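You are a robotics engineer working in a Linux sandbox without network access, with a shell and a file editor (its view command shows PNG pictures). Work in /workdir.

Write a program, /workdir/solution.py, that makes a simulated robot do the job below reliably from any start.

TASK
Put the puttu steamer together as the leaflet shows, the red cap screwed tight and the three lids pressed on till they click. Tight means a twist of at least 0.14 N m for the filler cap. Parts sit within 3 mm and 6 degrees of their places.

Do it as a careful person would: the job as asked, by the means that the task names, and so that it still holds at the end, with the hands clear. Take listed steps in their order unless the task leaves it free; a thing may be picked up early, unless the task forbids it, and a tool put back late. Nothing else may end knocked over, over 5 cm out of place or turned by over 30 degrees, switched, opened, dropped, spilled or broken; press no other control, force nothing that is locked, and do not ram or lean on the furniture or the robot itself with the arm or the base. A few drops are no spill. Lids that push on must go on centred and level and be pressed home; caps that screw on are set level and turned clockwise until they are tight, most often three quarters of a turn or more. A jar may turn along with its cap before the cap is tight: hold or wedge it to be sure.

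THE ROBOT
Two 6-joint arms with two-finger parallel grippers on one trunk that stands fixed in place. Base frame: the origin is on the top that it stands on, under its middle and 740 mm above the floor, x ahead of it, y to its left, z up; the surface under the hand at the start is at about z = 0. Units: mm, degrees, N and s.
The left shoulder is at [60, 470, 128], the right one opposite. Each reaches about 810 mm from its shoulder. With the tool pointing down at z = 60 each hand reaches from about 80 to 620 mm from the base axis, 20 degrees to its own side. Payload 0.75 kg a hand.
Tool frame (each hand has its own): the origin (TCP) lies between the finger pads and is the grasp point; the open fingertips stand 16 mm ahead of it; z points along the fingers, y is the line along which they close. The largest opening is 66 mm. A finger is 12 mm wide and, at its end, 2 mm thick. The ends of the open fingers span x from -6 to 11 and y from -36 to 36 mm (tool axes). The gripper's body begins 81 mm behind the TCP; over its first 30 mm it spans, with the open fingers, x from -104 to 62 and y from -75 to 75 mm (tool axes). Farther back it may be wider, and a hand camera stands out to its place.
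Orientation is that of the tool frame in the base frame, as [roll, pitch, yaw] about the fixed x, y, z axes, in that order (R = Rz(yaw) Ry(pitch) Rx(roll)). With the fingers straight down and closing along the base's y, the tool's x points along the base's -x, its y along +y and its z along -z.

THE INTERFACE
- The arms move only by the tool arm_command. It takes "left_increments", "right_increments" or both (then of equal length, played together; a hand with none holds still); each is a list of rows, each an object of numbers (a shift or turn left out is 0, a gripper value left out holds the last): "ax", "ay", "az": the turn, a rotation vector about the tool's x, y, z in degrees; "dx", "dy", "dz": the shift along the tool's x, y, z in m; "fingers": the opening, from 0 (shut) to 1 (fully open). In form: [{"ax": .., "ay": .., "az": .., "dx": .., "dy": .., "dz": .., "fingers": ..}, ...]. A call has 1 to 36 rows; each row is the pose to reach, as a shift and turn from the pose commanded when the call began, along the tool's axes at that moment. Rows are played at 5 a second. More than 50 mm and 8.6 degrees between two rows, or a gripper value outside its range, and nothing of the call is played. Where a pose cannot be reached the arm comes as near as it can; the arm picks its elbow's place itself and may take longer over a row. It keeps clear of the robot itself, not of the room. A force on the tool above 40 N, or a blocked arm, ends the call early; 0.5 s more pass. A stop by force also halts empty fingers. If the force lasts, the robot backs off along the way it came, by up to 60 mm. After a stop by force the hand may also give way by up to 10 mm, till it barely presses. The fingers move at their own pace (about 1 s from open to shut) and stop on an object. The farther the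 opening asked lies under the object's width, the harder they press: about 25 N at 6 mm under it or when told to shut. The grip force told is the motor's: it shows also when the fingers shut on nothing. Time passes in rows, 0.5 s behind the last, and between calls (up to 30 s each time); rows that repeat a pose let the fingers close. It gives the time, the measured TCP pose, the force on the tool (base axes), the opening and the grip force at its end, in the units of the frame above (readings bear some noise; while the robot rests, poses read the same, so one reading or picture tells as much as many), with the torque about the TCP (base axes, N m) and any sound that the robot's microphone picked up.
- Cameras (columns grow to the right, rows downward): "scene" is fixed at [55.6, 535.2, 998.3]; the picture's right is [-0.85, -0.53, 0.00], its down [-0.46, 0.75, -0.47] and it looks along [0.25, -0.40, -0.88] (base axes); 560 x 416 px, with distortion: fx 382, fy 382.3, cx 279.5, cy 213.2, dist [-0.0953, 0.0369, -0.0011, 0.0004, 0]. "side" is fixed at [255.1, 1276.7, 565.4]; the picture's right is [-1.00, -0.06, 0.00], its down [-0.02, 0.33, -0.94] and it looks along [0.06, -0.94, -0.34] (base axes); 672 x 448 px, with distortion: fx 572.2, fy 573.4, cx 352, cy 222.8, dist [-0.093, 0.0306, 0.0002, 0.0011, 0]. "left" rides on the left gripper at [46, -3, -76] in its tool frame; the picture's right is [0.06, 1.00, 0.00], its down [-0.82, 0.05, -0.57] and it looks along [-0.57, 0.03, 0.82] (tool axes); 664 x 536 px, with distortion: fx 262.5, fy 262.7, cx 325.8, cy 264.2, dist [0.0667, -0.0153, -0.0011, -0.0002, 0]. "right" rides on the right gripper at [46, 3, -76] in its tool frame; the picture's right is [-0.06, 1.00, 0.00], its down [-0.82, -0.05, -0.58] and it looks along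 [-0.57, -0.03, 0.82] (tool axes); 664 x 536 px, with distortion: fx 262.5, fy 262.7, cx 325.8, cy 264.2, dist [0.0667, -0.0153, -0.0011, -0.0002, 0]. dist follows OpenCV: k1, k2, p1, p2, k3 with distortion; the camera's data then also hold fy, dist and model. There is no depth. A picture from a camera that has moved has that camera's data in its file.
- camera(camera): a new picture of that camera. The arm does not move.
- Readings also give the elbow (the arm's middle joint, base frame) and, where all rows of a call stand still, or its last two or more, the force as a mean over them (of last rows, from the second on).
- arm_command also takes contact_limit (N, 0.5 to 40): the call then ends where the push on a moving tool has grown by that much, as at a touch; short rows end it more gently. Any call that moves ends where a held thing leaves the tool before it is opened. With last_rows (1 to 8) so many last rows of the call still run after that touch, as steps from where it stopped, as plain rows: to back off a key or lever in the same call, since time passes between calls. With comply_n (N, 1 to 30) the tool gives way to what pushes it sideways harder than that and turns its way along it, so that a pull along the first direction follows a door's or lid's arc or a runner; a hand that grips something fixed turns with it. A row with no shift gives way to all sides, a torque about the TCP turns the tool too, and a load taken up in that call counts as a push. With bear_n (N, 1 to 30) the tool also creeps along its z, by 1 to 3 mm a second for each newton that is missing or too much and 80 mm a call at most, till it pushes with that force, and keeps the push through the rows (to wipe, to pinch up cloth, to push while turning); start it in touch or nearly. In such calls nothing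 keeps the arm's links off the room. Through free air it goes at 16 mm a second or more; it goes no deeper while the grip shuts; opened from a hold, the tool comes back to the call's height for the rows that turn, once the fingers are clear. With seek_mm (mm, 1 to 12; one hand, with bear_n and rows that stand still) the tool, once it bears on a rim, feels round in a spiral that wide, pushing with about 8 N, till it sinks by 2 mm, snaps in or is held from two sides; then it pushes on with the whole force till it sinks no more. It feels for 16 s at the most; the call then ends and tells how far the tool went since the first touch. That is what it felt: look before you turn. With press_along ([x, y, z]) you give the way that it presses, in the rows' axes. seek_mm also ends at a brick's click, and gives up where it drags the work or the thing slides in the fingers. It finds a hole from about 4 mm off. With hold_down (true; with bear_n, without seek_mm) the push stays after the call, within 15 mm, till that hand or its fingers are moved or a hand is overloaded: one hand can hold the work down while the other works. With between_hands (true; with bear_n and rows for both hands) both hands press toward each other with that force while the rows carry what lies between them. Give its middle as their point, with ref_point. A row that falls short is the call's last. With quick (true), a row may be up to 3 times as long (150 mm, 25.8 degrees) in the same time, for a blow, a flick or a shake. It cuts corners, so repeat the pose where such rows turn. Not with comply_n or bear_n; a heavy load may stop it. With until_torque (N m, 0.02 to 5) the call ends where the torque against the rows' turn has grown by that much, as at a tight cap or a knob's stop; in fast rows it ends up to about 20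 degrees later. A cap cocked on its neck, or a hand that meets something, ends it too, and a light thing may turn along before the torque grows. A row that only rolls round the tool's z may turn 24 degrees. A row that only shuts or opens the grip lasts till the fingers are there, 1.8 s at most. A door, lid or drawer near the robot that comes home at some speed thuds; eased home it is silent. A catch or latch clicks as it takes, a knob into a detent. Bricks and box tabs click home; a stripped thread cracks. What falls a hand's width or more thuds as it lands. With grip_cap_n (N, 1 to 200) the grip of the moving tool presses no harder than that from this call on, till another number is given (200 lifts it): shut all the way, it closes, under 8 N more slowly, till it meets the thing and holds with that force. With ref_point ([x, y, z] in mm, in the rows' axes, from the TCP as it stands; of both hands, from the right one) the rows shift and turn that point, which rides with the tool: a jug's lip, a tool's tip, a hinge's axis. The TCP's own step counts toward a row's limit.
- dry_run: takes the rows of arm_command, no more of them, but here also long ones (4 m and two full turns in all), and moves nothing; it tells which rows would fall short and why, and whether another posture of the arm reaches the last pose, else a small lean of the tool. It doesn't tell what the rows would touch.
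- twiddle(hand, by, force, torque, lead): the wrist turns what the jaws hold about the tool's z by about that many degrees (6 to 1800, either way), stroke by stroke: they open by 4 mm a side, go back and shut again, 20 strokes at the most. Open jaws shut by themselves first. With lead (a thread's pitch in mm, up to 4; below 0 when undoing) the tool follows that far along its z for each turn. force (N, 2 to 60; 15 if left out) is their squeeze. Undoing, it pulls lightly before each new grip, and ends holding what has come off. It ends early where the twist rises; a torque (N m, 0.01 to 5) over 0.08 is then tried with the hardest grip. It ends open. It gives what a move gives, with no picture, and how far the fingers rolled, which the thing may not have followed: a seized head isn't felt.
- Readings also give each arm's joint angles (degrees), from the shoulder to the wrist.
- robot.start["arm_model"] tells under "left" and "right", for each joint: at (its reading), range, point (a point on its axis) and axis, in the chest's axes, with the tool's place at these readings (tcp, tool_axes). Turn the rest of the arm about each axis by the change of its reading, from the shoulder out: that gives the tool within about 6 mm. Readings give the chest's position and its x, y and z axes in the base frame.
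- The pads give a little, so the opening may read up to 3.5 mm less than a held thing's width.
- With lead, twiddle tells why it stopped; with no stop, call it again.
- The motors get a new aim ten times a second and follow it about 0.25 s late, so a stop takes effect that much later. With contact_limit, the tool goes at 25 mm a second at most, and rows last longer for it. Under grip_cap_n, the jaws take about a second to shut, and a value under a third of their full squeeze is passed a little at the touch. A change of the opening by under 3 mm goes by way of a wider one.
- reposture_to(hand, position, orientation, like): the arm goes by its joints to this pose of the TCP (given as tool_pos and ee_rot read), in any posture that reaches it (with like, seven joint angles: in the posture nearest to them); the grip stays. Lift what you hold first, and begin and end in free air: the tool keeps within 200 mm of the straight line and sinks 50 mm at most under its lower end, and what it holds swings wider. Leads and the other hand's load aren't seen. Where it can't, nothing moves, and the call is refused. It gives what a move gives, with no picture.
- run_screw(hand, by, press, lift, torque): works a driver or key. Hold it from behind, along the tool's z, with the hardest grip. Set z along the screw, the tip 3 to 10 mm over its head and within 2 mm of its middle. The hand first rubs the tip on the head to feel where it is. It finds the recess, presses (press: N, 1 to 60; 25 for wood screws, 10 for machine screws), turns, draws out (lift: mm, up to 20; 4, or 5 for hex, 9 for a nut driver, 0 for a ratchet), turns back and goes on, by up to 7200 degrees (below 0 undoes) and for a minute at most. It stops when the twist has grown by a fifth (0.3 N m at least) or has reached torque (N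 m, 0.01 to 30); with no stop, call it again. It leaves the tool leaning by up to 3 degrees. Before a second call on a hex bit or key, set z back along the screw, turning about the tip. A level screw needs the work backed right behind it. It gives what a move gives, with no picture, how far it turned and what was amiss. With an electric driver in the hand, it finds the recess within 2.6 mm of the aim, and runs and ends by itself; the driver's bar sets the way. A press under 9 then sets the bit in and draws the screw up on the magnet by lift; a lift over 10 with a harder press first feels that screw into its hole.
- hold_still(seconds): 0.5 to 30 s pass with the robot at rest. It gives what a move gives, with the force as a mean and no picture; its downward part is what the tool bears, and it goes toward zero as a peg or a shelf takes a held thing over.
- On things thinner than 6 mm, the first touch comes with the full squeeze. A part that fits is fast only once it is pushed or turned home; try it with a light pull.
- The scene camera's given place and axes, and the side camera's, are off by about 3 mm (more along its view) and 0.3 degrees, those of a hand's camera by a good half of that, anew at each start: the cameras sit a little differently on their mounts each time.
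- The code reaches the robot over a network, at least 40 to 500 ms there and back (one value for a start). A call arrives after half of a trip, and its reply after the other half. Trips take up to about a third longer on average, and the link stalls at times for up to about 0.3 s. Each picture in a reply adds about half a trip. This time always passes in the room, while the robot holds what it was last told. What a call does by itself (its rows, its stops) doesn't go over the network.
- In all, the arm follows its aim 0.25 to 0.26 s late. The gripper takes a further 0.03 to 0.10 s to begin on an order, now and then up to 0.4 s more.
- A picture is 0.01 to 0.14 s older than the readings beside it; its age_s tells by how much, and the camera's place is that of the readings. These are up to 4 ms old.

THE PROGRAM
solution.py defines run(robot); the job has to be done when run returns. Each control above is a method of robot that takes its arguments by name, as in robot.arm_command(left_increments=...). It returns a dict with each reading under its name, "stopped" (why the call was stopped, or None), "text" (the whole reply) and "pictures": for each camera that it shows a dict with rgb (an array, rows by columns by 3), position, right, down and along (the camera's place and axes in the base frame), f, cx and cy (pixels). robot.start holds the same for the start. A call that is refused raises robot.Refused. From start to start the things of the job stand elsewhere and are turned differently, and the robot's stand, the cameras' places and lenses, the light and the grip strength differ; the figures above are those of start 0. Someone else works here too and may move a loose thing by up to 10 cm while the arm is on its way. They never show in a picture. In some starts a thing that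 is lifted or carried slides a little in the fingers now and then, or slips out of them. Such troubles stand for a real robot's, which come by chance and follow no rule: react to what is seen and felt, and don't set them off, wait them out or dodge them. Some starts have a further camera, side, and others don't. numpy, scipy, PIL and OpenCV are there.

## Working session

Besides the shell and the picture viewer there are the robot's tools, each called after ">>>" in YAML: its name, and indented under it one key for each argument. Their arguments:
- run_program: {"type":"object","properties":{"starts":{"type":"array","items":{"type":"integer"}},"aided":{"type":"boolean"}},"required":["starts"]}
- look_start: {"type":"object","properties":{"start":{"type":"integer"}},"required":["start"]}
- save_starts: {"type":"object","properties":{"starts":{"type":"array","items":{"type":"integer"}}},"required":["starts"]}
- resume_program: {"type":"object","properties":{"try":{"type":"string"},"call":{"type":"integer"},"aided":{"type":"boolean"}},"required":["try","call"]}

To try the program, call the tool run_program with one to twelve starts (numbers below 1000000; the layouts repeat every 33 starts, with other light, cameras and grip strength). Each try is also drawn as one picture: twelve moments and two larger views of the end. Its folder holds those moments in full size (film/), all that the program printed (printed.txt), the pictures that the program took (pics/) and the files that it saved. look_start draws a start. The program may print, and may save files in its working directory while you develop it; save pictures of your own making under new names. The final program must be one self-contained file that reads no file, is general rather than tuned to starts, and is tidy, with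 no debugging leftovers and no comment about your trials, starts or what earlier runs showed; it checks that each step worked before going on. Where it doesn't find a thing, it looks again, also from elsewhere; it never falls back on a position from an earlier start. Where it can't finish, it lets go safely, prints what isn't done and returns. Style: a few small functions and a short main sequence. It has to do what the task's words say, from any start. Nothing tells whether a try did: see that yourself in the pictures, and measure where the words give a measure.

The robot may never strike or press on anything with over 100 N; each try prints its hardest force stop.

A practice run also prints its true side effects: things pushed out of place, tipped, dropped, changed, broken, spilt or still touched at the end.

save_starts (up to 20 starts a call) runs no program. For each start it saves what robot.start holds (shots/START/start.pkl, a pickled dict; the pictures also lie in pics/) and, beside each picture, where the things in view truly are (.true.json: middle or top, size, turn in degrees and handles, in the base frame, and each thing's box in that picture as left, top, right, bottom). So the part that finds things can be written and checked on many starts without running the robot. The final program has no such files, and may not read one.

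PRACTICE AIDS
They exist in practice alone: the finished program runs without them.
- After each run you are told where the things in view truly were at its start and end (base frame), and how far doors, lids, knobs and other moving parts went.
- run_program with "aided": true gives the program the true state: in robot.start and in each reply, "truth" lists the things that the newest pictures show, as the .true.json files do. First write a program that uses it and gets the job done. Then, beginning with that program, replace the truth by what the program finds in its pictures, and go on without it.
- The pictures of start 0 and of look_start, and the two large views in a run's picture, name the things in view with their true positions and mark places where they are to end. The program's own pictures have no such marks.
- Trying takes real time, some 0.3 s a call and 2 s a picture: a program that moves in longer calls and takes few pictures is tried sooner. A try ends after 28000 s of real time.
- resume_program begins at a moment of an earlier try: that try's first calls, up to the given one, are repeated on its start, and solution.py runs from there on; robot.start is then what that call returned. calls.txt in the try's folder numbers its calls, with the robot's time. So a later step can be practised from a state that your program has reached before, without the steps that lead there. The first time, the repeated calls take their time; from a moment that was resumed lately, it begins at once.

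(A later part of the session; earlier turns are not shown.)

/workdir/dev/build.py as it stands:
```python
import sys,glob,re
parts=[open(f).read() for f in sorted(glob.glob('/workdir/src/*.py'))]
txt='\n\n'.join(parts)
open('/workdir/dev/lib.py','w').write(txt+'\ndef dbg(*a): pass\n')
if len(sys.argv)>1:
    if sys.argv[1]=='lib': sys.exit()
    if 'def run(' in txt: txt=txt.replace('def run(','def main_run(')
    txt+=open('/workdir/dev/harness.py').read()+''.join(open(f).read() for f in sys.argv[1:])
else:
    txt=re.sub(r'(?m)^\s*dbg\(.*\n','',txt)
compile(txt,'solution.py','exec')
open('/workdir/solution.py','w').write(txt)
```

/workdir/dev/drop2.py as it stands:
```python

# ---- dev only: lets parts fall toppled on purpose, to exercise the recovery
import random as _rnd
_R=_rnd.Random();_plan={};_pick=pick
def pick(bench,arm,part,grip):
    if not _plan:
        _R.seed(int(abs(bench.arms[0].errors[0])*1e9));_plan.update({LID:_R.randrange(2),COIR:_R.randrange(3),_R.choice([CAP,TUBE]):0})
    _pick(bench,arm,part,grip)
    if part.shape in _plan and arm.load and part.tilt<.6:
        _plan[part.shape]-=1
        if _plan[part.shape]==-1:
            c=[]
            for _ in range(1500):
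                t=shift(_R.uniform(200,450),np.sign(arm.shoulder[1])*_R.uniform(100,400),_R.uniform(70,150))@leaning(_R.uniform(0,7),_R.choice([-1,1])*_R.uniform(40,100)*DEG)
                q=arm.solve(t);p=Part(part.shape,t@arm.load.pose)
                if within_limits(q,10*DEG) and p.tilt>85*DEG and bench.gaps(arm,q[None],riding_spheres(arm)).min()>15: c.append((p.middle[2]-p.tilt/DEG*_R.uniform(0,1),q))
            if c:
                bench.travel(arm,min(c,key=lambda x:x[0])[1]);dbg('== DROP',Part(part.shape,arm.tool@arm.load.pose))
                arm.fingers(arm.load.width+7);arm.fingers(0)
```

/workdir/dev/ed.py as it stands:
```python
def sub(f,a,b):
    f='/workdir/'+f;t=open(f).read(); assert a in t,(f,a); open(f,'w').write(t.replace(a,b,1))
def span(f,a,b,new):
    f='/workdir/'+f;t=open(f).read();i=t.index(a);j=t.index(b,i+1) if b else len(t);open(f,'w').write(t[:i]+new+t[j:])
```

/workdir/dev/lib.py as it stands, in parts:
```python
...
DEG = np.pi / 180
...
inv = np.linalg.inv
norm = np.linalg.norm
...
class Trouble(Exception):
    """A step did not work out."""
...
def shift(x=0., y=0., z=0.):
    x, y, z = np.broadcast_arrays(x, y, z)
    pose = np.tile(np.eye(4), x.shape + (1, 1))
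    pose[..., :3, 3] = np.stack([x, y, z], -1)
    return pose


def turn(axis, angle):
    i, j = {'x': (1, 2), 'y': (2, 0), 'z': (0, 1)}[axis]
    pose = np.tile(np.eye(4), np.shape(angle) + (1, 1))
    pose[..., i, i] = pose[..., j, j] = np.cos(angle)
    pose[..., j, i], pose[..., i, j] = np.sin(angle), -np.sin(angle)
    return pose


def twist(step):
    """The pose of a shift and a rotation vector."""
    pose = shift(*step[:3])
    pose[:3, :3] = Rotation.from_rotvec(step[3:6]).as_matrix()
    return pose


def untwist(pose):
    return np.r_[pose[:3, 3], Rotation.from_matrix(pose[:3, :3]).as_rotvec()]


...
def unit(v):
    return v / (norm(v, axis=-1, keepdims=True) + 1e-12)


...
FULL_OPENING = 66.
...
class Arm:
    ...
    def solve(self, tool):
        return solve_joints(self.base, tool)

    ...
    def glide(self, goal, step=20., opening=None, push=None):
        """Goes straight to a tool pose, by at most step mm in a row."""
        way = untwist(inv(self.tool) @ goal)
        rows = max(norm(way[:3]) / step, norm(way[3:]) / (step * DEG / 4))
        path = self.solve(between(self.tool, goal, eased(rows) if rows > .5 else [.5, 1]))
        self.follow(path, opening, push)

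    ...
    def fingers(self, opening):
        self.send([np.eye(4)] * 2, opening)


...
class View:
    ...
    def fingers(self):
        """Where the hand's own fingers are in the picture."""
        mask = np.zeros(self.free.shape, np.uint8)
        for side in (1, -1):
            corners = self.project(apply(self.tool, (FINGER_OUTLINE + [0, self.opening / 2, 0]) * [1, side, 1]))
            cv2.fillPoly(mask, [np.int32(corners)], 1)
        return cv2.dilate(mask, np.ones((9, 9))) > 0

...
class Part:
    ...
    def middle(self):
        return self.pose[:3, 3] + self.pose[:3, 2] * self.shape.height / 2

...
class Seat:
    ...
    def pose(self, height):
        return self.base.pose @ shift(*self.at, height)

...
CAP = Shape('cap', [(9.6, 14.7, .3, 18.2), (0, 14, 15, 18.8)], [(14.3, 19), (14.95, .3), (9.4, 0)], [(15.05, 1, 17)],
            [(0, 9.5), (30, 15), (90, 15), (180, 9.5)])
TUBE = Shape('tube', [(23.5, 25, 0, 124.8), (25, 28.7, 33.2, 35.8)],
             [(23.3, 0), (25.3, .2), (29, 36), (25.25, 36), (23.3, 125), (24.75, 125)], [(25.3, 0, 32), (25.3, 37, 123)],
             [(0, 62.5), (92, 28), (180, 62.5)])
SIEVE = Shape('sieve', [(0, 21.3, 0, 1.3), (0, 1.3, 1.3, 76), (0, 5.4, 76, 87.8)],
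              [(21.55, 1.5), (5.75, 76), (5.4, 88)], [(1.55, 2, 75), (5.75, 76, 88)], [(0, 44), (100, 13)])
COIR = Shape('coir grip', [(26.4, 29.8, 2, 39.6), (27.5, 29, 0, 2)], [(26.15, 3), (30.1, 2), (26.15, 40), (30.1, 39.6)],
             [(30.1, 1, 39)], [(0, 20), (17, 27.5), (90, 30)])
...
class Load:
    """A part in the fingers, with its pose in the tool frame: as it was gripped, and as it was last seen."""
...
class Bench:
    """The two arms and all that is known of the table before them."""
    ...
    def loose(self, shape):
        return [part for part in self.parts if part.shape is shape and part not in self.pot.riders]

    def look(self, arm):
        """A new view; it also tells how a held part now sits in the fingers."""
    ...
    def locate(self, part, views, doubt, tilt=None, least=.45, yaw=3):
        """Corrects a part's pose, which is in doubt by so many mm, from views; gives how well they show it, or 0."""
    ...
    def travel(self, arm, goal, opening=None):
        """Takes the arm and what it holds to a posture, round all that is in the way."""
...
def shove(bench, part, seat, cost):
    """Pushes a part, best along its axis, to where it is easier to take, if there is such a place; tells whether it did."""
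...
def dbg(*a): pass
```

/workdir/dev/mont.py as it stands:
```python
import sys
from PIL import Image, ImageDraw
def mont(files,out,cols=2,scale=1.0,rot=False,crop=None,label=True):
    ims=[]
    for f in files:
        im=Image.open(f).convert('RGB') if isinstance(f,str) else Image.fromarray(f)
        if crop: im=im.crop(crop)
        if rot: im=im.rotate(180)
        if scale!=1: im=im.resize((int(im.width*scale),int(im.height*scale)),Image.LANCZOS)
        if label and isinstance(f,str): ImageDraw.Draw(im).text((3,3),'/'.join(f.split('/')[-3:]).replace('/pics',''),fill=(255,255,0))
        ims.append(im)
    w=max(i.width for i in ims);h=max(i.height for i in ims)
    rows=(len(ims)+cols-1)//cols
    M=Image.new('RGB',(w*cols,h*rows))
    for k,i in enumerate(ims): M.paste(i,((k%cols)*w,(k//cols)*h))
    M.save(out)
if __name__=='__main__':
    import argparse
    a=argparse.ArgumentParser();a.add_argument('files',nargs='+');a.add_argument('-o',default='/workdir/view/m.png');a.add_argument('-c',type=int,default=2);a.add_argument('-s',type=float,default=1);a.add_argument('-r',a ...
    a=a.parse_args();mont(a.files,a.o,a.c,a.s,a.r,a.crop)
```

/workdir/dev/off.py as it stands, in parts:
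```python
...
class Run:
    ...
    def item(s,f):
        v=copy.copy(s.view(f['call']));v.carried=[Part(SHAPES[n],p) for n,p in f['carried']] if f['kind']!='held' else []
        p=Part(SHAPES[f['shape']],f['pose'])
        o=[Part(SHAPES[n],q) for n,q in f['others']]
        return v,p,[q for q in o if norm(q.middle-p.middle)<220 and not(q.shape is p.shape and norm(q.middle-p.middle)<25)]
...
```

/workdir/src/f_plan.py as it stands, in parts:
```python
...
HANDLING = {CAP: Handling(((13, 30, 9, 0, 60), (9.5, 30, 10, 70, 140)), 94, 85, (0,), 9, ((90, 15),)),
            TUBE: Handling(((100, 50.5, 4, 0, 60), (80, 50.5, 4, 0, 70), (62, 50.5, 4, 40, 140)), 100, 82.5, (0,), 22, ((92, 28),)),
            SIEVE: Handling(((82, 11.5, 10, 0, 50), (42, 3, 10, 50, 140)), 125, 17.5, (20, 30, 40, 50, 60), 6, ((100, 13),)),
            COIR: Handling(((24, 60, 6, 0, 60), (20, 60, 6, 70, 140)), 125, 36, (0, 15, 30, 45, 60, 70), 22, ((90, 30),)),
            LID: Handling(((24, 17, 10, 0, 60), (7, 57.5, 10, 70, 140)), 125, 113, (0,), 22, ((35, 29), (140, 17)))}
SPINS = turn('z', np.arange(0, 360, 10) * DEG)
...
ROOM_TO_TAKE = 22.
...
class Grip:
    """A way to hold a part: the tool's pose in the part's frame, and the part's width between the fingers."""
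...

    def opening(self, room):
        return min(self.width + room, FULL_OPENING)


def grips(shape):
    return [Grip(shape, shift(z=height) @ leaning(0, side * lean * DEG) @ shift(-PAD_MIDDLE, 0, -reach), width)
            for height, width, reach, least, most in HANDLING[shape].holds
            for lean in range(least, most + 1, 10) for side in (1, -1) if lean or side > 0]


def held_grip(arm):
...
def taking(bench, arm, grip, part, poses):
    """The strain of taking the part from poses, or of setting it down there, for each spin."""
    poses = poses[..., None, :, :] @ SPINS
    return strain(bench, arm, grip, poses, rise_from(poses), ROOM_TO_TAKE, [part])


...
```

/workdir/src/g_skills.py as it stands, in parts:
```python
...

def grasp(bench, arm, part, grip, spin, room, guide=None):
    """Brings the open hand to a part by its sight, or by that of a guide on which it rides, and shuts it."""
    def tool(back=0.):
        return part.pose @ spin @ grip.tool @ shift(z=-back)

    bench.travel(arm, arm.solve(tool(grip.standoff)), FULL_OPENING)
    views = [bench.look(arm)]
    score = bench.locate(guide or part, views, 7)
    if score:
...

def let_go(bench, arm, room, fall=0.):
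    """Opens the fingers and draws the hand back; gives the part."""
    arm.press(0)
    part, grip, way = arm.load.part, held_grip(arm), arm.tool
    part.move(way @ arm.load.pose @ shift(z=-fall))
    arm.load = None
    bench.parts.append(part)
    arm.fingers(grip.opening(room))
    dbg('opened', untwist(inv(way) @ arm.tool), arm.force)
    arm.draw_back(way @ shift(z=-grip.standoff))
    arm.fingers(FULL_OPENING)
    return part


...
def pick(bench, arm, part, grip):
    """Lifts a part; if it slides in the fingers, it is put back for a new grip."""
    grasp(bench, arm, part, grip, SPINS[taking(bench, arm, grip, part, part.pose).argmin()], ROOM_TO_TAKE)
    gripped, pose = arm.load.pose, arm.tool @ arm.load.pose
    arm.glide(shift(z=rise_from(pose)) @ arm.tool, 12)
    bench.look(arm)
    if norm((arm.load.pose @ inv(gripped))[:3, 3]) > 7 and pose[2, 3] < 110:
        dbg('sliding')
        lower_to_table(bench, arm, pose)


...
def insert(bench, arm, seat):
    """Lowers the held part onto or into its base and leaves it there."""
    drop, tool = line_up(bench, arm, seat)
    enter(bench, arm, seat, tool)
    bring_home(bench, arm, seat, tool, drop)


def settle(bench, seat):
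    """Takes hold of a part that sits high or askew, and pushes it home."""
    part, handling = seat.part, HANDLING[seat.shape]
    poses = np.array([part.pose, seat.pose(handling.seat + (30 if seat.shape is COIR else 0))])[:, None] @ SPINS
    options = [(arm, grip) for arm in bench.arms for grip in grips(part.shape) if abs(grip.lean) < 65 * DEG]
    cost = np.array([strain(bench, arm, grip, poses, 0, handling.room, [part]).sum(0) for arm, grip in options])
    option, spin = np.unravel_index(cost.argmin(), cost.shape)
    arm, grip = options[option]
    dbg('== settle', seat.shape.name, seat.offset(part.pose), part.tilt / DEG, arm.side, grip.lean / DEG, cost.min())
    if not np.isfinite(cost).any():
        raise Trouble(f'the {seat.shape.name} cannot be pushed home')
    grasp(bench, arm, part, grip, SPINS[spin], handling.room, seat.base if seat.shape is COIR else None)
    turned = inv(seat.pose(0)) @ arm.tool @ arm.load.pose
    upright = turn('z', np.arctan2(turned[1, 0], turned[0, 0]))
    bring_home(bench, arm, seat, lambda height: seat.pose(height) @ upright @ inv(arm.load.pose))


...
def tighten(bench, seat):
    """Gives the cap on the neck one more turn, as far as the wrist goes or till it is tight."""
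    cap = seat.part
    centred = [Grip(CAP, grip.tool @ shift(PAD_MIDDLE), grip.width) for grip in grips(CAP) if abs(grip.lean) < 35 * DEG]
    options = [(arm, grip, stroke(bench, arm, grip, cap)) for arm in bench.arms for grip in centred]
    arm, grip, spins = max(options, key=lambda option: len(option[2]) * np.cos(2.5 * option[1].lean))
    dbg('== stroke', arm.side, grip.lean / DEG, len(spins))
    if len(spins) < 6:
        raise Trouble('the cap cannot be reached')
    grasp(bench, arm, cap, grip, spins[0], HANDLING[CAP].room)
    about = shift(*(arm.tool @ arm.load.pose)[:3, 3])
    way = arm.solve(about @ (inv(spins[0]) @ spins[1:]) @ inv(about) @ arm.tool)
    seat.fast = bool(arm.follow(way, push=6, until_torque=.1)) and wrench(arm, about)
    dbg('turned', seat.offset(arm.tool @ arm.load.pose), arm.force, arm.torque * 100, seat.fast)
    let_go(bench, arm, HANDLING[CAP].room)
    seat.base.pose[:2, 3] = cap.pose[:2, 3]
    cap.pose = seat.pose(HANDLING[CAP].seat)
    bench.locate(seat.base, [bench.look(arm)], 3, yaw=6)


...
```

View /workdir/view/a.png

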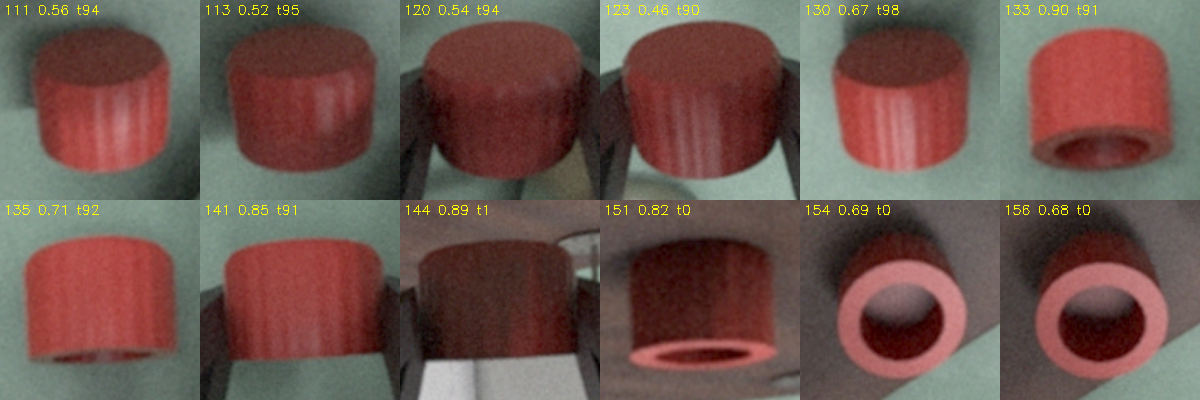

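```bash
cd /workdir/dev; cat > t9.py <<'E'
from off import *
import glob
lib.dbg=lambda *a:None
for n in sorted(glob.glob('/workdir/runs/01[678]_*'))[int(sys.argv[1])::2]:
    r=Run(n.split('/')[-1]);L=[l.split() for l in open(n+'/dbg.txt')];out=[]
    for i,w in enumerate(L):
        if len(w)>3 and w[2]=='==' and w[3] in('cap','tube') and len(L)>i+2 and L[i+1][2]==L[i+2][2]=='locate':
            fs=[[f for f in r.fits if f['call']==int(L[i+k][0]) and f['kind']=='locate' and f['shape']==w[3]] for k in(1,2)]
            if not all(fs): continue
            v1,_,_=r.item(fs[0][-1]);v2,p,o=r.item(fs[1][-1]);b=Bench.__new__(Bench);b.parts=o+[p]
            s=fs[1][-1]['score'];t=p.tilt/DEG
            p.pose=p.pose@shift(z=p.shape.height)@turn('x',np.pi)
            s2=b.locate(p,[v1,v2],2,least=0);out.append('%s%s t%.0f %+.2f'%(w[3][0],w[0],t,s2-s))
    print(n[-11:],' | '.join(out),flush=True)
E
(python3 t9.py 0 > /tmp/t9_0 2>&1 & python3 t9.py 1 > /tmp/t9_1 2>&1; wait); cat /tmp/t9_0 /tmp/t9_1 | cut -c1-220
```

```text
016_start30 c46 t0 -0.24 | t142 t1 -0.09 | t169 t0 -0.11 | t197 t92 -0.21 | t218 t93 -0.24
016_start34 c46 t0 -0.34 | t140 t1 -0.14 | t167 t1 -0.22 | t195 t0 -0.18
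016_start36 c46 t0 -0.23 | t151 t1 -0.15 | t178 t92 -0.20 | t206 t93 -0.24
016_start38 c46 t0 -0.16 | t144 t0 -0.11 | t171 t0 -0.09 | t199 t93 -0.19
016_start42 c46 t0 -0.19 | t147 t1 -0.08 | t174 t1 -0.08 | t202 t0 -0.17
016_start57 c45 t0 -0.20 | t138 t0 -0.19 | t165 t0 -0.20 | t192 t92 -0.21 | t215 t93 -0.22
017_start39 c46 t0 -0.16 | t149 t0 -0.15 | t177 t0 -0.16 | t205 t93 -0.22
017_start43 c46 t0 -0.24
017_start46 c46 t0 -0.37 | c110 t0 +0.27 | c128 t0 +0.22 | c145 t0 +0.33 | c256 t0 +0.28 | c366 t0 +0.15 | c385 t0 +0.31 | c496 t0 +0.08
017_start49 c46 t0 -0.28 | t156 t1 -0.17 | t175 t1 -0.18 | t235 t1 -0.08 | t262 t93 -0.20
018_start33 c46 t0 -0.21 | t147 t1 -0.07 | t212 t0 -0.08 | t239 t92 -0.20 | t263 t93 -0.28 | t298 t92 -0.22 | t319 t92 -0.24
018_start50 c46 t0 -0.28 | c103 t176 -0.20 | c125 t95 -0.33 | c147 t0 -0.23 | t247 t0 -0.15 | t275 t0 -0.15 | t303 t92 -0.39 | t327 t93 -0.15
018_start53 c46 t0 -0.26 | t159 t0 -0.18 | t222 t0 -0.13 | t249 t93 -0.19 | t280 t93 -0.24
016_start31 c46 t0 -0.30 | c115 t0 -0.20 | t211 t1 -0.24 | t238 t92 -0.25 | t282 t1 -0.08
016_start35 c45 t0 -0.34 | t150 t0 -0.15 | t178 t0 -0.14 | t205 t93 -0.29 | t226 t0 -0.11
016_start37 c46 t0 -0.15 | t138 t1 -0.17 | t166 t1 -0.14 | t194 t0 -0.13
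016_start40 c46 t0 -0.33 | t147 t0 -0.14 | t175 t1 -0.16 | t203 t1 -0.21
016_start47 c46 t0 -0.26 | t148 t0 -0.17 | t176 t93 -0.21 | t211 t92 -0.29 | t232 t92 -0.21
016_start58 c46 t0 -0.39 | c67 t0 -0.23 | t167 t1 -0.20 | t195 t0 -0.13 | t223 t89 -0.14 | t244 t92 -0.22
017_start41 c46 t0 -0.21 | c106 t92 -0.27 | c127 t0 -0.28 | t237 t0 -0.13 | t268 t0 -0.12 | t297 t0 -0.16
017_start44 c46 t0 -0.31 | c155 t17 -0.05 | c278 t91 -0.15 | c300 t93 -0.22 | c320 t0 -0.19 | t421 t1 -0.08 | t450 t1 -0.24 | t477 t93 -0.24 | t501 t92 -0.19
017_start48 c45 t0 -0.35 | c112 t0 -0.22 | t213 t0 -0.17 | t243 t0 -0.15 | t272 t0 -0.17
017_start51 c46 t0 -0.20 | c128 t87 -0.21 | c148 t0 +0.14 | c255 t178 -0.32 | c278 t90 -0.26 | c304 t0 -0.23 | t411 t0 -0.09 | t475 t92 -0.24 | t502 t0 -0.13 | t537 t92 -0.23 | t591 t92 -0.17 | t645 t92 -0.23 | t668 t92 
018_start45 c46 t0 -0.22 | c107 t91 -0.28 | c128 t0 -0.21 | t242 t1 -0.12 | t271 t1 -0.17 | t380 t0 -0.19 | t409 t92 -0.17 | t431 t92 -0.24
018_start52 c46 t0 -0.40 | c109 t0 -0.22 | t209 t1 -0.14 | t235 t2 -0.09 | t265 t1 -0.21
018_start54 c46 t0 -0.18 | c108 t95 +0.20 | c130 t92 +0.05 | c151 t0 +0.21 | c259 t178 -0.25 | c280 t93 -0.18 | c302 t0 -0.27 | t417 t0 -0.12 | t446 t0 -0.18 | t476 t0 -0.20
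```

```bash
cd /workdir; python3 - <<'E'
import sys;sys.path.insert(0,'/workdir/dev')
from ed import *
span('src/g_skills.py',"def grasp(","def let_go(",'''def approach(bench, arm, part, hold, guide):
    """Brings the open hand close before a part by the sight of a guide, itself or what it rides on; gives the views."""
    bench.travel(arm, arm.solve(hold.on(part, hold.standoff)), FULL_OPENING)
    views = [bench.look(arm)]
    score = bench.locate(guide, views, 7)
    if score:
        arm.glide(hold.on(part, hold.standoff - 25))
        views.append(bench.look(arm))
    if not score or not bench.locate(guide, views, 2, least=.68 * score):
        raise Trouble(f'the {part.shape.name} is not where it was')
    return views


def reverse(bench, part, views):
    """Takes a part to lie the other way round if the views show it better so; tells whether they do."""
    pose, score = part.pose, bench.locate(part, views, 1, least=0)
    part.pose = pose @ shift(z=part.shape.height) @ turn('x', np.pi)
    better = bench.locate(part, views, 2, least=score + .04)
    if not better:
        part.pose = pose
    return bool(better)


def grasp(bench, arm, part, hold, room):
    """Takes the approached hand round a part and shuts it."""
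    arm.fingers(hold.opening(room))
    for _ in range(3):
        if abs((inv(hold.on(part)) @ arm.tool)[1, 3]) > 1:
            arm.glide(hold.on(part, hold.standoff - 25), 4)
    dbg('lined', untwist(inv(hold.on(part)) @ arm.tool))
    for back, step, push in ((12, 7, None), (0, 4, 0)):
        arm.glide(hold.on(part, back), step, push=push)
        dbg('at grip', untwist(inv(hold.on(part, back)) @ arm.tool))
        if norm((inv(hold.on(part, back)) @ arm.tool)[:3, 3]) > 9:
            raise Trouble(f'the hand does not get to the {part.shape.name}')
    arm.fingers(0)
    dbg('shut', arm.opening, arm.reply[arm.side + '_finger_force'], arm.force)
    if not hold.width - 4.5 < arm.opening < hold.width + 2:
        raise Trouble(f'the {part.shape.name} was missed')
    pose = inv(arm.tool) @ part.pose
    pose = twist(np.r_[0, 0, 0, np.cross(pose[:3, 2], unit(pose[:3, 2] * [1, 0, 1]))]) @ pose
    pose[1, 3] = 0
    arm.load, arm.clicked = Load(part, hold.width, pose, pose, arm.tool), False
    bench.parts.remove(part)


'''.replace('hold','grip'))
sub('src/f_plan.py','''    def opening(self, room):
        return min(self.width + room, FULL_OPENING)
''','''    def opening(self, room):
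        return min(self.width + room, FULL_OPENING)

    def spun(self, spin):
        return Grip(self.shape, spin @ self.tool, self.width)

    def on(self, part, back=0.):
        """The tool's pose at a part, or so far back from it."""
        return part.pose @ self.tool @ shift(z=-back)
''')
sub('src/g_skills.py','''    """Lifts a part; if it slides in the fingers, it is put back for a new grip."""
    grasp(bench, arm, part, grip, SPINS[taking(bench, arm, grip, part, part.pose).argmin()], ROOM_TO_TAKE)
''','''    """Lifts a part, unless it turns out to lie the other way round; if it slides in the fingers, it is put back."""
    grip = grip.spun(SPINS[taking(bench, arm, grip, part, part.pose).argmin()])
    views = approach(bench, arm, part, grip, part)
    if part.shape in (CAP, TUBE) and reverse(bench, part, views):
        dbg('== reversed', part)
        return
    grasp(bench, arm, part, grip, ROOM_TO_TAKE)
''')
sub('src/g_skills.py',"    grasp(bench, arm, part, grip, SPINS[spin], handling.room, seat.base if seat.shape is COIR else None)\n",
"    approach(bench, arm, part, grip.spun(SPINS[spin]), seat.base if seat.shape is COIR else part)\n    grasp(bench, arm, part, grip.spun(SPINS[spin]), handling.room)\n")
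sub('src/g_skills.py',"    grasp(bench, arm, cap, grip, spins[0], HANDLING[CAP].room)\n",
"    approach(bench, arm, cap, grip.spun(spins[0]), cap)\n    grasp(bench, arm, cap, grip.spun(spins[0]), HANDLING[CAP].room)\n")
E
python3 dev/build.py lib; grep -n "grip\b" src/g_skills.py | sed -n 1,12p | cut -c1-140; awk '$1>=690 && $1<=721' runs/018_start33/dbg.txt | grep -v "at grip\|lined" | cut -c1-140
```

```text
3:def approach(bench, arm, part, grip, guide):
5:    bench.travel(arm, arm.solve(grip.on(part, grip.standoff)), FULL_OPENING)
9:        arm.glide(grip.on(part, grip.standoff - 25))
26:def grasp(bench, arm, part, grip, room):
28:    arm.fingers(grip.opening(room))
30:        if abs((inv(grip.on(part)) @ arm.tool)[1, 3]) > 1:
31:            arm.glide(grip.on(part, grip.standoff - 25), 4)
32:    dbg('lined', untwist(inv(grip.on(part)) @ arm.tool))
34:        arm.glide(grip.on(part, back), step, push=push)
35:        dbg('at grip', untwist(inv(grip.on(part, back)) @ arm.tool))
36:        if norm((inv(grip.on(part, back)) @ arm.tool)[:3, 3]) > 9:
40:    if not grip.width - 4.5 < arm.opening < grip.width + 2:
690 1481s over [-1.2  2.   3.1] [7.  7.9 3. ]
691 1483s over [-0.2 -0.3  4.7] [7.7 9.  4.6]
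692 1485s entered [  0.8  -1.4 -10.2] [7.6 8.6 3.3]
693 1485s held v693 lid@[369.1 -41.5 212.5] t2 0.88 [-0.7  0.   1.  -0.   1.4  0. ]
694 1488s EVENT heard: snap
694 1488s down 10 [  5.5  -4.3 112.4] [-2.3 -0.1  5.7]
696 1491s opened [-0.9 -0.6 -0.6  0.1 -0.2 -0. ] [-0.5  0.7 -1.1]
699 1494s locate v699 lid@[369.2 -41.1 210.9] t2 0.86 [ 1.3  5.9 -0.3 -0.3  0.6 -0. ]
699 1494s result [  0.5  -0.7 112.3] 1.82 0.86
699 1494s == lid [ 359.4 -282.3   31.3] 141.89 right -80.00 6.27 6.14 lid@[ 288. -269.   41.] t35
702 1510s locate v702 lid@[ 359.7 -282.3   31.9] t141 0.81 [ 0.3  0.1  0.7 -0.7 -0.  -0.2]
704 1512s locate v704 lid@[ 359.7 -282.3   32. ] t141 0.76 [ 0.   0.   0.  -0.1 -0.1 -0. ]
709 1522s shut 56.40 28.60 [2.5 0.4 1. ]
711 1524s held v711 lid@[ 358.4 -282.6   76.6] t141 0.74 [-0.4  0.2  0.3 -0.1  0.3 -0.7]
714 1532s held v714 lid@[ 288.4 -268.5   90. ] t36 0.78 [ 0.3 -0.1 -0.1  0.  -0.2  0.1]
716 1537s set down [ 0.6 -0.6  0.  -0.3  0.3 -0.3] [ 1.  -0.5  9.7]
718 1540s opened [-0.8  0.4  0.6 -0.  -0.1  0. ] [ 0.  -0.4  1.9]
721 1544s locate v721 lid@[ 294.9 -279.    38.3] t22 0.43 [ 7.7 -9.9 -3.2  5.2 11.7  0. ]
721 1544s == TROUBLE the lid did not stay where it was put 
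```

```bash
cd /workdir; grep -h "EVENT" runs/01[5-8]*/dbg.txt runs/020*/dbg.txt | sed -E 's/^[0-9]+ [0-9]+s //; s/[0-9.]+/N/g' | cut -c1-110 | sort | uniq -c | sort -rn | head -12
cat > dev/shove3.py <<'E'

# ---- dev only: pushes each dropped part once in a chance direction, to exercise shove
_fill=fill;_pushed=Counter()
def fill(bench,seat):
    global plan
    for part in bench.loose(seat.shape):
        if seat.shape is not SIEVE and _pushed[seat.shape]<1 and part.middle[2]<43 and (part.tilt>.8 or _plan.get(seat.shape,0)<0):
            _pushed[seat.shape]+=1;real=plan;plan=lambda *a:(_R.uniform(0,150),)
            try:
                before=part.middle;shove(bench,part,seat,1e3);dbg('== pushed',part,part.middle-before)
            finally: plan=real
            return
    _fill(bench,seat)
E
python3 dev/build.py dev/drop2.py dev/shove3.py
```

```text
     99 EVENT heard: snap
     25 EVENT stopped in row N (right hand): the torque grew by the amount asked; the commanded pose is now the measur
     19 EVENT heard: thud
     17 EVENT stopped in row N (left hand): the torque grew by the amount asked; the commanded pose is now the measure
      3 EVENT stopped in row N (right hand): the held thing left the tool; the commanded pose is now the measured one
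      3 EVENT heard: snap | stops so far: N, the hardest at N N
      1 EVENT stops so far: N, the hardest at N N | stopped in row N (left hand): the held thing left the tool; the co
      1 EVENT stops so far: N, the hardest at N N | stopped in row N (left hand): the force on the tool passed its lim
      1 EVENT stopped in row N (left hand): the held thing left the tool; the commanded pose is now the measured one
      1 EVENT heard: thud | stopped in row N (left hand): the held thing left the tool; the commanded pose is now the 
```

>>> run_program:
  starts: [112,113,114,115,116,117]
  aided: true

```text
start 112: the program ran to its end; ended at 2699 s after 1086 calls; force stops 0; side effects: none; picture: runs/021_start112/film.png
truly, at the start (base frame, mm): puttu steamer middle [372.0, 55.0, 50.0], turned -90.0 degrees; puttu tube middle [353.0, 286.0, 75.0], turned 179.0 degrees; stemmed sieve middle [411.0, -333.0, 56.0], turned 153.0 degrees; coir grip middle [268.0, 297.0, 32.0], turned -63.0 degrees; puttu tube middle [494.0, 532.0, 63.0], turned 100.0 degrees; stemmed sieve middle [591.0, -285.0, 13.0], turned -91.0 degrees; coir grip middle [552.0, 308.0, 27.0], turned 91.0 degrees; puttu tube middle [225.0, 127.0, 63.0], turned 104.0 degrees; stemmed sieve middle [319.0, -210.0, 56.0], turned 142.0 degrees; coir grip middle [234.0, 393.0, 32.0], turned 171.0 degrees; filler cap middle [393.0, -252.0, 22.0], turned 162.0 degrees; vented lid middle [176.0, -6.0, 16.0], turned 164.0 degrees; vented lid middle [400.0, -434.0, 21.0], turned -15.0 degrees; vented lid middle [179.0, -321.0, 16.0], turned -45.0 degrees; tube board middle [372.0, 355.0, 6.0], turned -90.0 degrees; sieve board middle [361.0, -261.0, 6.0], turned -89.0 degrees
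truly, at the end (base frame, mm): puttu steamer middle [369.0, 58.0, 50.0], turned -89.0 degrees; puttu tube middle [342.0, 102.0, 145.0], turned 163.0 degrees; stemmed sieve middle [421.0, 59.0, 144.0], turned 54.0 degrees; coir grip middle [342.0, 102.0, 138.0], turned -10.0 degrees; puttu tube middle [344.0, 12.0, 145.0], turned 31.0 degrees; stemmed sieve middle [344.0, 13.0, 144.0], turned -55.0 degrees; coir grip middle [345.0, 11.0, 138.0], turned 32.0 degrees; puttu tube middle [421.0, 59.0, 145.0], turned 119.0 degrees; stemmed sieve middle [342.0, 103.0, 144.0], turned -162.0 degrees; coir grip middle [421.0, 59.0, 138.0], turned -104.0 degrees; filler cap middle [369.0, 58.0, 92.0], turned -19.0 degrees; vented lid middle [342.0, 102.0, 211.0], turned -163.0 degrees; vented lid middle [421.0, 59.0, 211.0], turned 123.0 degrees; vented lid middle [344.0, 12.0, 211.0], turned -157.0 degrees; tube board middle [372.0, 355.0, 6.0], turned -90.0 degrees; sieve board middle [361.0, -261.0, 6.0], turned -89.0 degrees
Looking again: a part has slipped from the fingers
Looking again: a part has slipped from the fingers
Looking again: a part has slipped from the fingers
Looking again: stopped in row 12 (right hand): the held thing left the tool; the commanded pose is now the measured one
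Looking again: the sieve has shifted in the fingers
Looking again: stopped in row 13 (right hand): the held thing left the tool; the commanded pose is now the measured one
Looking again: a part has slipped from the fingers
Looking again: a part has slipped from the fingers
The steamer is put together.

start 113: the program ran to its end; ended at 2513 s after 1058 calls; force stops 0; side effects: none; picture: runs/021_start113/film.png
truly, at the start (base frame, mm): puttu steamer middle [344.0, 55.0, 50.0], turned -88.0 degrees; puttu tube middle [552.0, 653.0, 28.0], turned -5.0 degrees; stemmed sieve middle [509.0, 3.0, 44.0], turned 2.0 degrees; coir grip middle [407.0, 511.0, 29.0], turned -29.0 degrees; puttu tube middle [94.0, 335.0, 28.0], turned -88.0 degrees; stemmed sieve middle [188.0, -67.0, 44.0], turned 133.0 degrees; coir grip middle [275.0, 453.0, 32.0], turned -38.0 degrees; puttu tube middle [320.0, 257.0, 75.0], turned -47.0 degrees; stemmed sieve middle [173.0, -192.0, 44.0], turned -126.0 degrees; coir grip middle [174.0, 76.0, 20.0], turned 85.0 degrees; filler cap middle [176.0, -277.0, 10.0], turned -117.0 degrees; vented lid middle [480.0, -298.0, 28.0], turned 28.0 degrees; vented lid middle [371.0, -419.0, 16.0], turned -5.0 degrees; vented lid middle [384.0, -291.0, 28.0], turned 108.0 degrees; tube board middle [372.0, 355.0, 6.0], turned -90.0 degrees; sieve board middle [372.0, -245.0, 6.0], turned -90.0 degrees
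truly, at the end (base frame, mm): puttu steamer middle [348.0, 51.0, 50.0], turned -90.0 degrees; puttu tube middle [322.0, 5.0, 145.0], turned -126.0 degrees; stemmed sieve middle [322.0, 5.0, 144.0], turned -4.0 degrees; coir grip middle [400.0, 51.0, 138.0], turned -147.0 degrees; puttu tube middle [400.0, 51.0, 145.0], turned 21.0 degrees; stemmed sieve middle [322.0, 97.0, 144.0], turned 157.0 degrees; coir grip middle [322.0, 96.0, 138.0], turned -122.0 degrees; puttu tube middle [322.0, 95.0, 145.0], turned -106.0 degrees; stemmed sieve middle [400.0, 52.0, 144.0], turned -96.0 degrees; coir grip middle [323.0, 6.0, 138.0], turned 65.0 degrees; filler cap middle [348.0, 51.0, 92.0], turned 124.0 degrees; vented lid middle [92.0, -354.0, 17.0], turned -9.0 degrees; vented lid middle [400.0, 51.0, 211.0], turned 153.0 degrees; vented lid middle [322.0, 95.0, 211.0], turned 45.0 degrees; tube board middle [372.0, 355.0, 6.0], turned -90.0 degrees; sieve board middle [372.0, -245.0, 6.0], turned -90.0 degrees
Looking again: the cap is not where it was
Looking again: a part has slipped from the fingers
Looking again: the tube has shifted in the fingers
Looking again: the tube has shifted in the fingers
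Looking again: the pot is not where it was
Looking again: a part has slipped from the fingers
Looking again: a part has slipped from the fingers
Looking again: no lid can be brought to its place
Looking again: no lid can be brought to its place
Looking again: no lid can be brought to its place
Looking again: no lid can be brought to its place
^^^^^^^^^^^^^^^^^^^^^^
  File "solution.py", line 1651, in dbg
    if len(_TR)>=4 and len(set(_TR[-4:]))==1: raise _Stop()
                                              ^^^^^^^^^^^^^
<run_path>._Stop

start 114: the program ran to its end; ended at 1848 s after 858 calls; force stops 0; side effects: none; picture: runs/021_start114/film.png
truly, at the start (base frame, mm): puttu steamer middle [268.0, 85.0, 50.0], turned 4.0 degrees; puttu tube middle [405.0, 459.0, 75.0], turned 33.0 degrees; stemmed sieve middle [138.0, -346.0, 13.0], turned 86.0 degrees; coir grip middle [285.0, 483.0, 32.0], turned -169.0 degrees; puttu tube middle [234.0, 248.0, 75.0], turned 110.0 degrees; stemmed sieve middle [341.0, -447.0, 44.0], turned -46.0 degrees; coir grip middle [386.0, 367.0, 32.0], turned 2.0 degrees; puttu tube middle [362.0, 259.0, 75.0], turned 17.0 degrees; stemmed sieve middle [613.0, -235.0, 13.0], turned -83.0 degrees; coir grip middle [487.0, 180.0, 20.0], turned 173.0 degrees; filler cap middle [183.0, -61.0, 10.0], turned 146.0 degrees; vented lid middle [350.0, -353.0, 28.0], turned 139.0 degrees; vented lid middle [174.0, -176.0, 16.0], turned -115.0 degrees; vented lid middle [485.0, -381.0, 28.0], turned -46.0 degrees; tube board middle [372.0, 355.0, 6.0], turned -90.0 degrees; sieve board middle [369.0, -272.0, 6.0], turned -89.0 degrees
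truly, at the end (base frame, mm): puttu steamer middle [196.0, 64.0, 50.0], turned -1.0 degrees; puttu tube middle [151.0, 38.0, 145.0], turned -48.0 degrees; stemmed sieve middle [240.0, 36.0, 144.0], turned 69.0 degrees; coir grip middle [196.0, 115.0, 138.0], turned 157.0 degrees; puttu tube middle [240.0, 37.0, 145.0], turned 80.0 degrees; stemmed sieve middle [197.0, 116.0, 144.0], turned 136.0 degrees; coir grip middle [151.0, 38.0, 138.0], turned -107.0 degrees; puttu tube middle [196.0, 116.0, 145.0], turned -12.0 degrees; stemmed sieve middle [150.0, 38.0, 144.0], turned 56.0 degrees; coir grip middle [241.0, 37.0, 138.0], turned -9.0 degrees; filler cap middle [196.0, 64.0, 92.0], turned 75.0 degrees; vented lid middle [196.0, 116.0, 211.0], turned 86.0 degrees; vented lid middle [151.0, 38.0, 211.0], turned -158.0 degrees; vented lid middle [240.0, 37.0, 211.0], turned 61.0 degrees; tube board middle [372.0, 355.0, 6.0], turned -90.0 degrees; sieve board middle [369.0, -272.0, 6.0], turned -89.0 degrees
Looking again: the pot is not where it was
Looking again: a part has slipped from the fingers
Looking again: a part has slipped from the fingers
Looking again: the lid did not stay where it was put
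The steamer is put together.

start 115: the program ran to its end; ended at 2121 s after 890 calls; force stops 0; side effects: none; picture: runs/021_start115/film.png
truly, at the start (base frame, mm): puttu steamer middle [372.0, 5.0, 50.0], turned -90.0 degrees; puttu tube middle [231.0, 342.0, 75.0], turned -105.0 degrees; stemmed sieve middle [520.0, -356.0, 56.0], turned 178.0 degrees; coir grip middle [235.0, 465.0, 27.0], turned 103.0 degrees; puttu tube middle [495.0, 285.0, 75.0], turned -40.0 degrees; stemmed sieve middle [473.0, -264.0, 56.0], turned -70.0 degrees; coir grip middle [452.0, 190.0, 32.0], turned 80.0 degrees; puttu tube middle [68.0, 263.0, 28.0], turned -120.0 degrees; stemmed sieve middle [425.0, -170.0, 56.0], turned 176.0 degrees; coir grip middle [423.0, 495.0, 20.0], turned -127.0 degrees; filler cap middle [221.0, -399.0, 22.0], turned 72.0 degrees; vented lid middle [209.0, -204.0, 28.0], turned 38.0 degrees; vented lid middle [376.0, -351.0, 28.0], turned 177.0 degrees; vented lid middle [348.0, -461.0, 22.0], turned 0.0 degrees; tube board middle [372.0, 305.0, 6.0], turned -90.0 degrees; sieve board middle [364.0, -293.0, 6.0], turned -87.0 degrees
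truly, at the end (base frame, mm): puttu steamer middle [359.0, -12.0, 50.0], turned -104.0 degrees; puttu tube middle [409.0, -25.0, 145.0], turned -41.0 degrees; stemmed sieve middle [345.0, 37.0, 144.0], turned -116.0 degrees; coir grip middle [409.0, -26.0, 138.0], turned 6.0 degrees; puttu tube middle [323.0, -50.0, 145.0], turned -85.0 degrees; stemmed sieve middle [322.0, -50.0, 144.0], turned -44.0 degrees; coir grip middle [322.0, -50.0, 138.0], turned 55.0 degrees; puttu tube middle [345.0, 38.0, 145.0], turned 123.0 degrees; stemmed sieve middle [409.0, -25.0, 144.0], turned 142.0 degrees; coir grip middle [345.0, 39.0, 138.0], turned 154.0 degrees; filler cap middle [359.0, -12.0, 92.0], turned 7.0 degrees; vented lid middle [345.0, 38.0, 211.0], turned 69.0 degrees; vented lid middle [409.0, -25.0, 211.0], turned 93.0 degrees; vented lid middle [323.0, -50.0, 211.0], turned 48.0 degrees; sieve board middle [364.0, -293.0, 6.0], turned -87.0 degrees; tube board middle [372.0, 305.0, 6.0], turned -90.0 degrees
Looking again: a part has slipped from the fingers
Looking again: a part has slipped from the fingers
Looking again: a part has slipped from the fingers
Looking again: the lid is not where it was
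Looking again: the lid did not stay where it was put
The steamer is put together.

start 116: the program ran to its end; ended at 4210 s after 1699 calls; force stops 1, the hardest at 44 N; side effects: none; picture: runs/021_start116/film.png
truly, at the start (base frame, mm): puttu steamer middle [421.0, 48.0, 50.0], turned -90.0 degrees; puttu tube middle [358.0, 532.0, 63.0], turned -38.0 degrees; stemmed sieve middle [602.0, -329.0, 13.0], turned -139.0 degrees; coir grip middle [415.0, 358.0, 32.0], turned -6.0 degrees; puttu tube middle [452.0, 530.0, 63.0], turned 124.0 degrees; stemmed sieve middle [136.0, -172.0, 13.0], turned 85.0 degrees; coir grip middle [225.0, 328.0, 32.0], turned -94.0 degrees; puttu tube middle [53.0, 112.0, 28.0], turned -32.0 degrees; stemmed sieve middle [612.0, -231.0, 13.0], turned -138.0 degrees; coir grip middle [167.0, 36.0, 20.0], turned 112.0 degrees; filler cap middle [471.0, -387.0, 22.0], turned 169.0 degrees; vented lid middle [260.0, -378.0, 28.0], turned -31.0 degrees; vented lid middle [366.0, -426.0, 16.0], turned 153.0 degrees; vented lid middle [416.0, -248.0, 28.0], turned 106.0 degrees; tube board middle [353.0, 345.0, 6.0], turned -90.0 degrees; sieve board middle [372.0, -245.0, 6.0], turned -90.0 degrees
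truly, at the end (base frame, mm): puttu steamer middle [419.0, 48.0, 50.0], turned -91.0 degrees; puttu tube middle [470.0, 47.0, 145.0], turned -109.0 degrees; stemmed sieve middle [471.0, 48.0, 144.0], turned -19.0 degrees; coir grip middle [391.0, 5.0, 138.0], turned 81.0 degrees; puttu tube middle [391.0, 4.0, 145.0], turned -28.0 degrees; stemmed sieve middle [393.0, 93.0, 144.0], turned 154.0 degrees; coir grip middle [393.0, 94.0, 138.0], turned 52.0 degrees; puttu tube middle [393.0, 94.0, 145.0], turned -36.0 degrees; stemmed sieve middle [391.0, 4.0, 144.0], turned 139.0 degrees; coir grip middle [471.0, 47.0, 138.0], turned -115.0 degrees; filler cap middle [419.0, 48.0, 92.0], turned -132.0 degrees; vented lid middle [470.0, 47.0, 211.0], turned 24.0 degrees; vented lid middle [393.0, 94.0, 211.0], turned -48.0 degrees; vented lid middle [213.0, -357.0, 26.0], turned 54.0 degrees; tube board middle [354.0, 346.0, 6.0], turned -90.0 degrees; sieve board middle [372.0, -245.0, 6.0], turned -90.0 degrees
Looking again: a part has slipped from the fingers
Looking again: the coir grip is not where it was
Looking again: a part has slipped from the fingers
Looking again: a part has slipped from the fingers
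Looking again: stopped in row 6 (right hand): the force on the tool passed its limit at 44 N (the readings are from after the stop); the commanded pose is now the measured one
Looking again: the lid is not where it was
Looking again: no lid can be brought to its place
Looking again: the lid was missed
Looking again: no lid can be brought to its place
Looking again: no lid can be brought to its place
Looking again: no lid can be brought to its place
Looking again: the lid has shifted in the fingers
Looking again: the lid is not where it was
Looking again: the lid is not where it was
Looking again: no lid can be brought to its place
Looking again: no lid can be brought to its place
Looking again: the lid has shifted in the fingers
Looking again: the lid has shifted in the fingers
Looking again: no lid can be brought to its place
Looking again: the lid is not where it was
Not done: 1 x lid

start 117: the program ran to its end; ended at 2109 s after 977 calls; force stops 1, the hardest at 43 N; side effects: none; picture: runs/021_start117/film.png
truly, at the start (base frame, mm): puttu steamer middle [343.0, -89.0, 50.0], turned -173.0 degrees; puttu tube middle [409.0, 477.0, 28.0], turned -180.0 degrees; stemmed sieve middle [212.0, -192.0, 14.0], turned -10.0 degrees; coir grip middle [546.0, 206.0, 27.0], turned 149.0 degrees; puttu tube middle [283.0, 190.0, 75.0], turned -95.0 degrees; stemmed sieve middle [258.0, -517.0, 56.0], turned -78.0 degrees; coir grip middle [258.0, 326.0, 32.0], turned -116.0 degrees; puttu tube middle [395.0, 102.0, 75.0], turned -5.0 degrees; stemmed sieve middle [469.0, -406.0, 56.0], turned -48.0 degrees; coir grip middle [286.0, 90.0, 32.0], turned -2.0 degrees; filler cap middle [333.0, -315.0, 22.0], turned -41.0 degrees; vented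 lid middle [479.0, -257.0, 28.0], turned -77.0 degrees; vented lid middle [315.0, -430.0, 28.0], turned 167.0 degrees; vented lid middle [441.0, -586.0, 16.0], turned 115.0 degrees; tube board middle [372.0, 205.0, 6.0], turned -90.0 degrees; steamer leaflet middle [642.0, -95.0, 133.0], turned -90.0 degrees
truly, at the end (base frame, mm): puttu steamer middle [343.0, -90.0, 50.0], turned -173.0 degrees; puttu tube middle [384.0, -58.0, 145.0], turned -28.0 degrees; stemmed sieve middle [349.0, -141.0, 144.0], turned 63.0 degrees; coir grip middle [384.0, -57.0, 138.0], turned 134.0 degrees; puttu tube middle [295.0, -69.0, 145.0], turned -109.0 degrees; stemmed sieve middle [294.0, -69.0, 144.0], turned 83.0 degrees; coir grip middle [295.0, -69.0, 138.0], turned -38.0 degrees; puttu tube middle [349.0, -141.0, 145.0], turned -17.0 degrees; stemmed sieve middle [383.0, -59.0, 144.0], turned -13.0 degrees; coir grip middle [348.0, -141.0, 138.0], turned -18.0 degrees; filler cap middle [343.0, -90.0, 92.0], turned -111.0 degrees; vented lid middle [295.0, -69.0, 211.0], turned -47.0 degrees; vented lid middle [384.0, -58.0, 211.0], turned -14.0 degrees; vented lid middle [349.0, -141.0, 211.0], turned -129.0 degrees; sieve board middle [372.0, -395.0, 6.0], turned -90.0 degrees; tube board middle [372.0, 198.0, 6.0], turned -91.0 degrees
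Looking again: a part has slipped from the fingers
Looking again: the coir grip is not where it was
Looking again: a part has slipped from the fingers
Looking again: a part has slipped from the fingers
Looking again: stopped in row 6 (right hand): the force on the tool passed its limit at 43 N (the readings are from after the stop); the commanded pose is now the measured one
Looking again: the lid did not stay where it was put
The steamer is put together.
```

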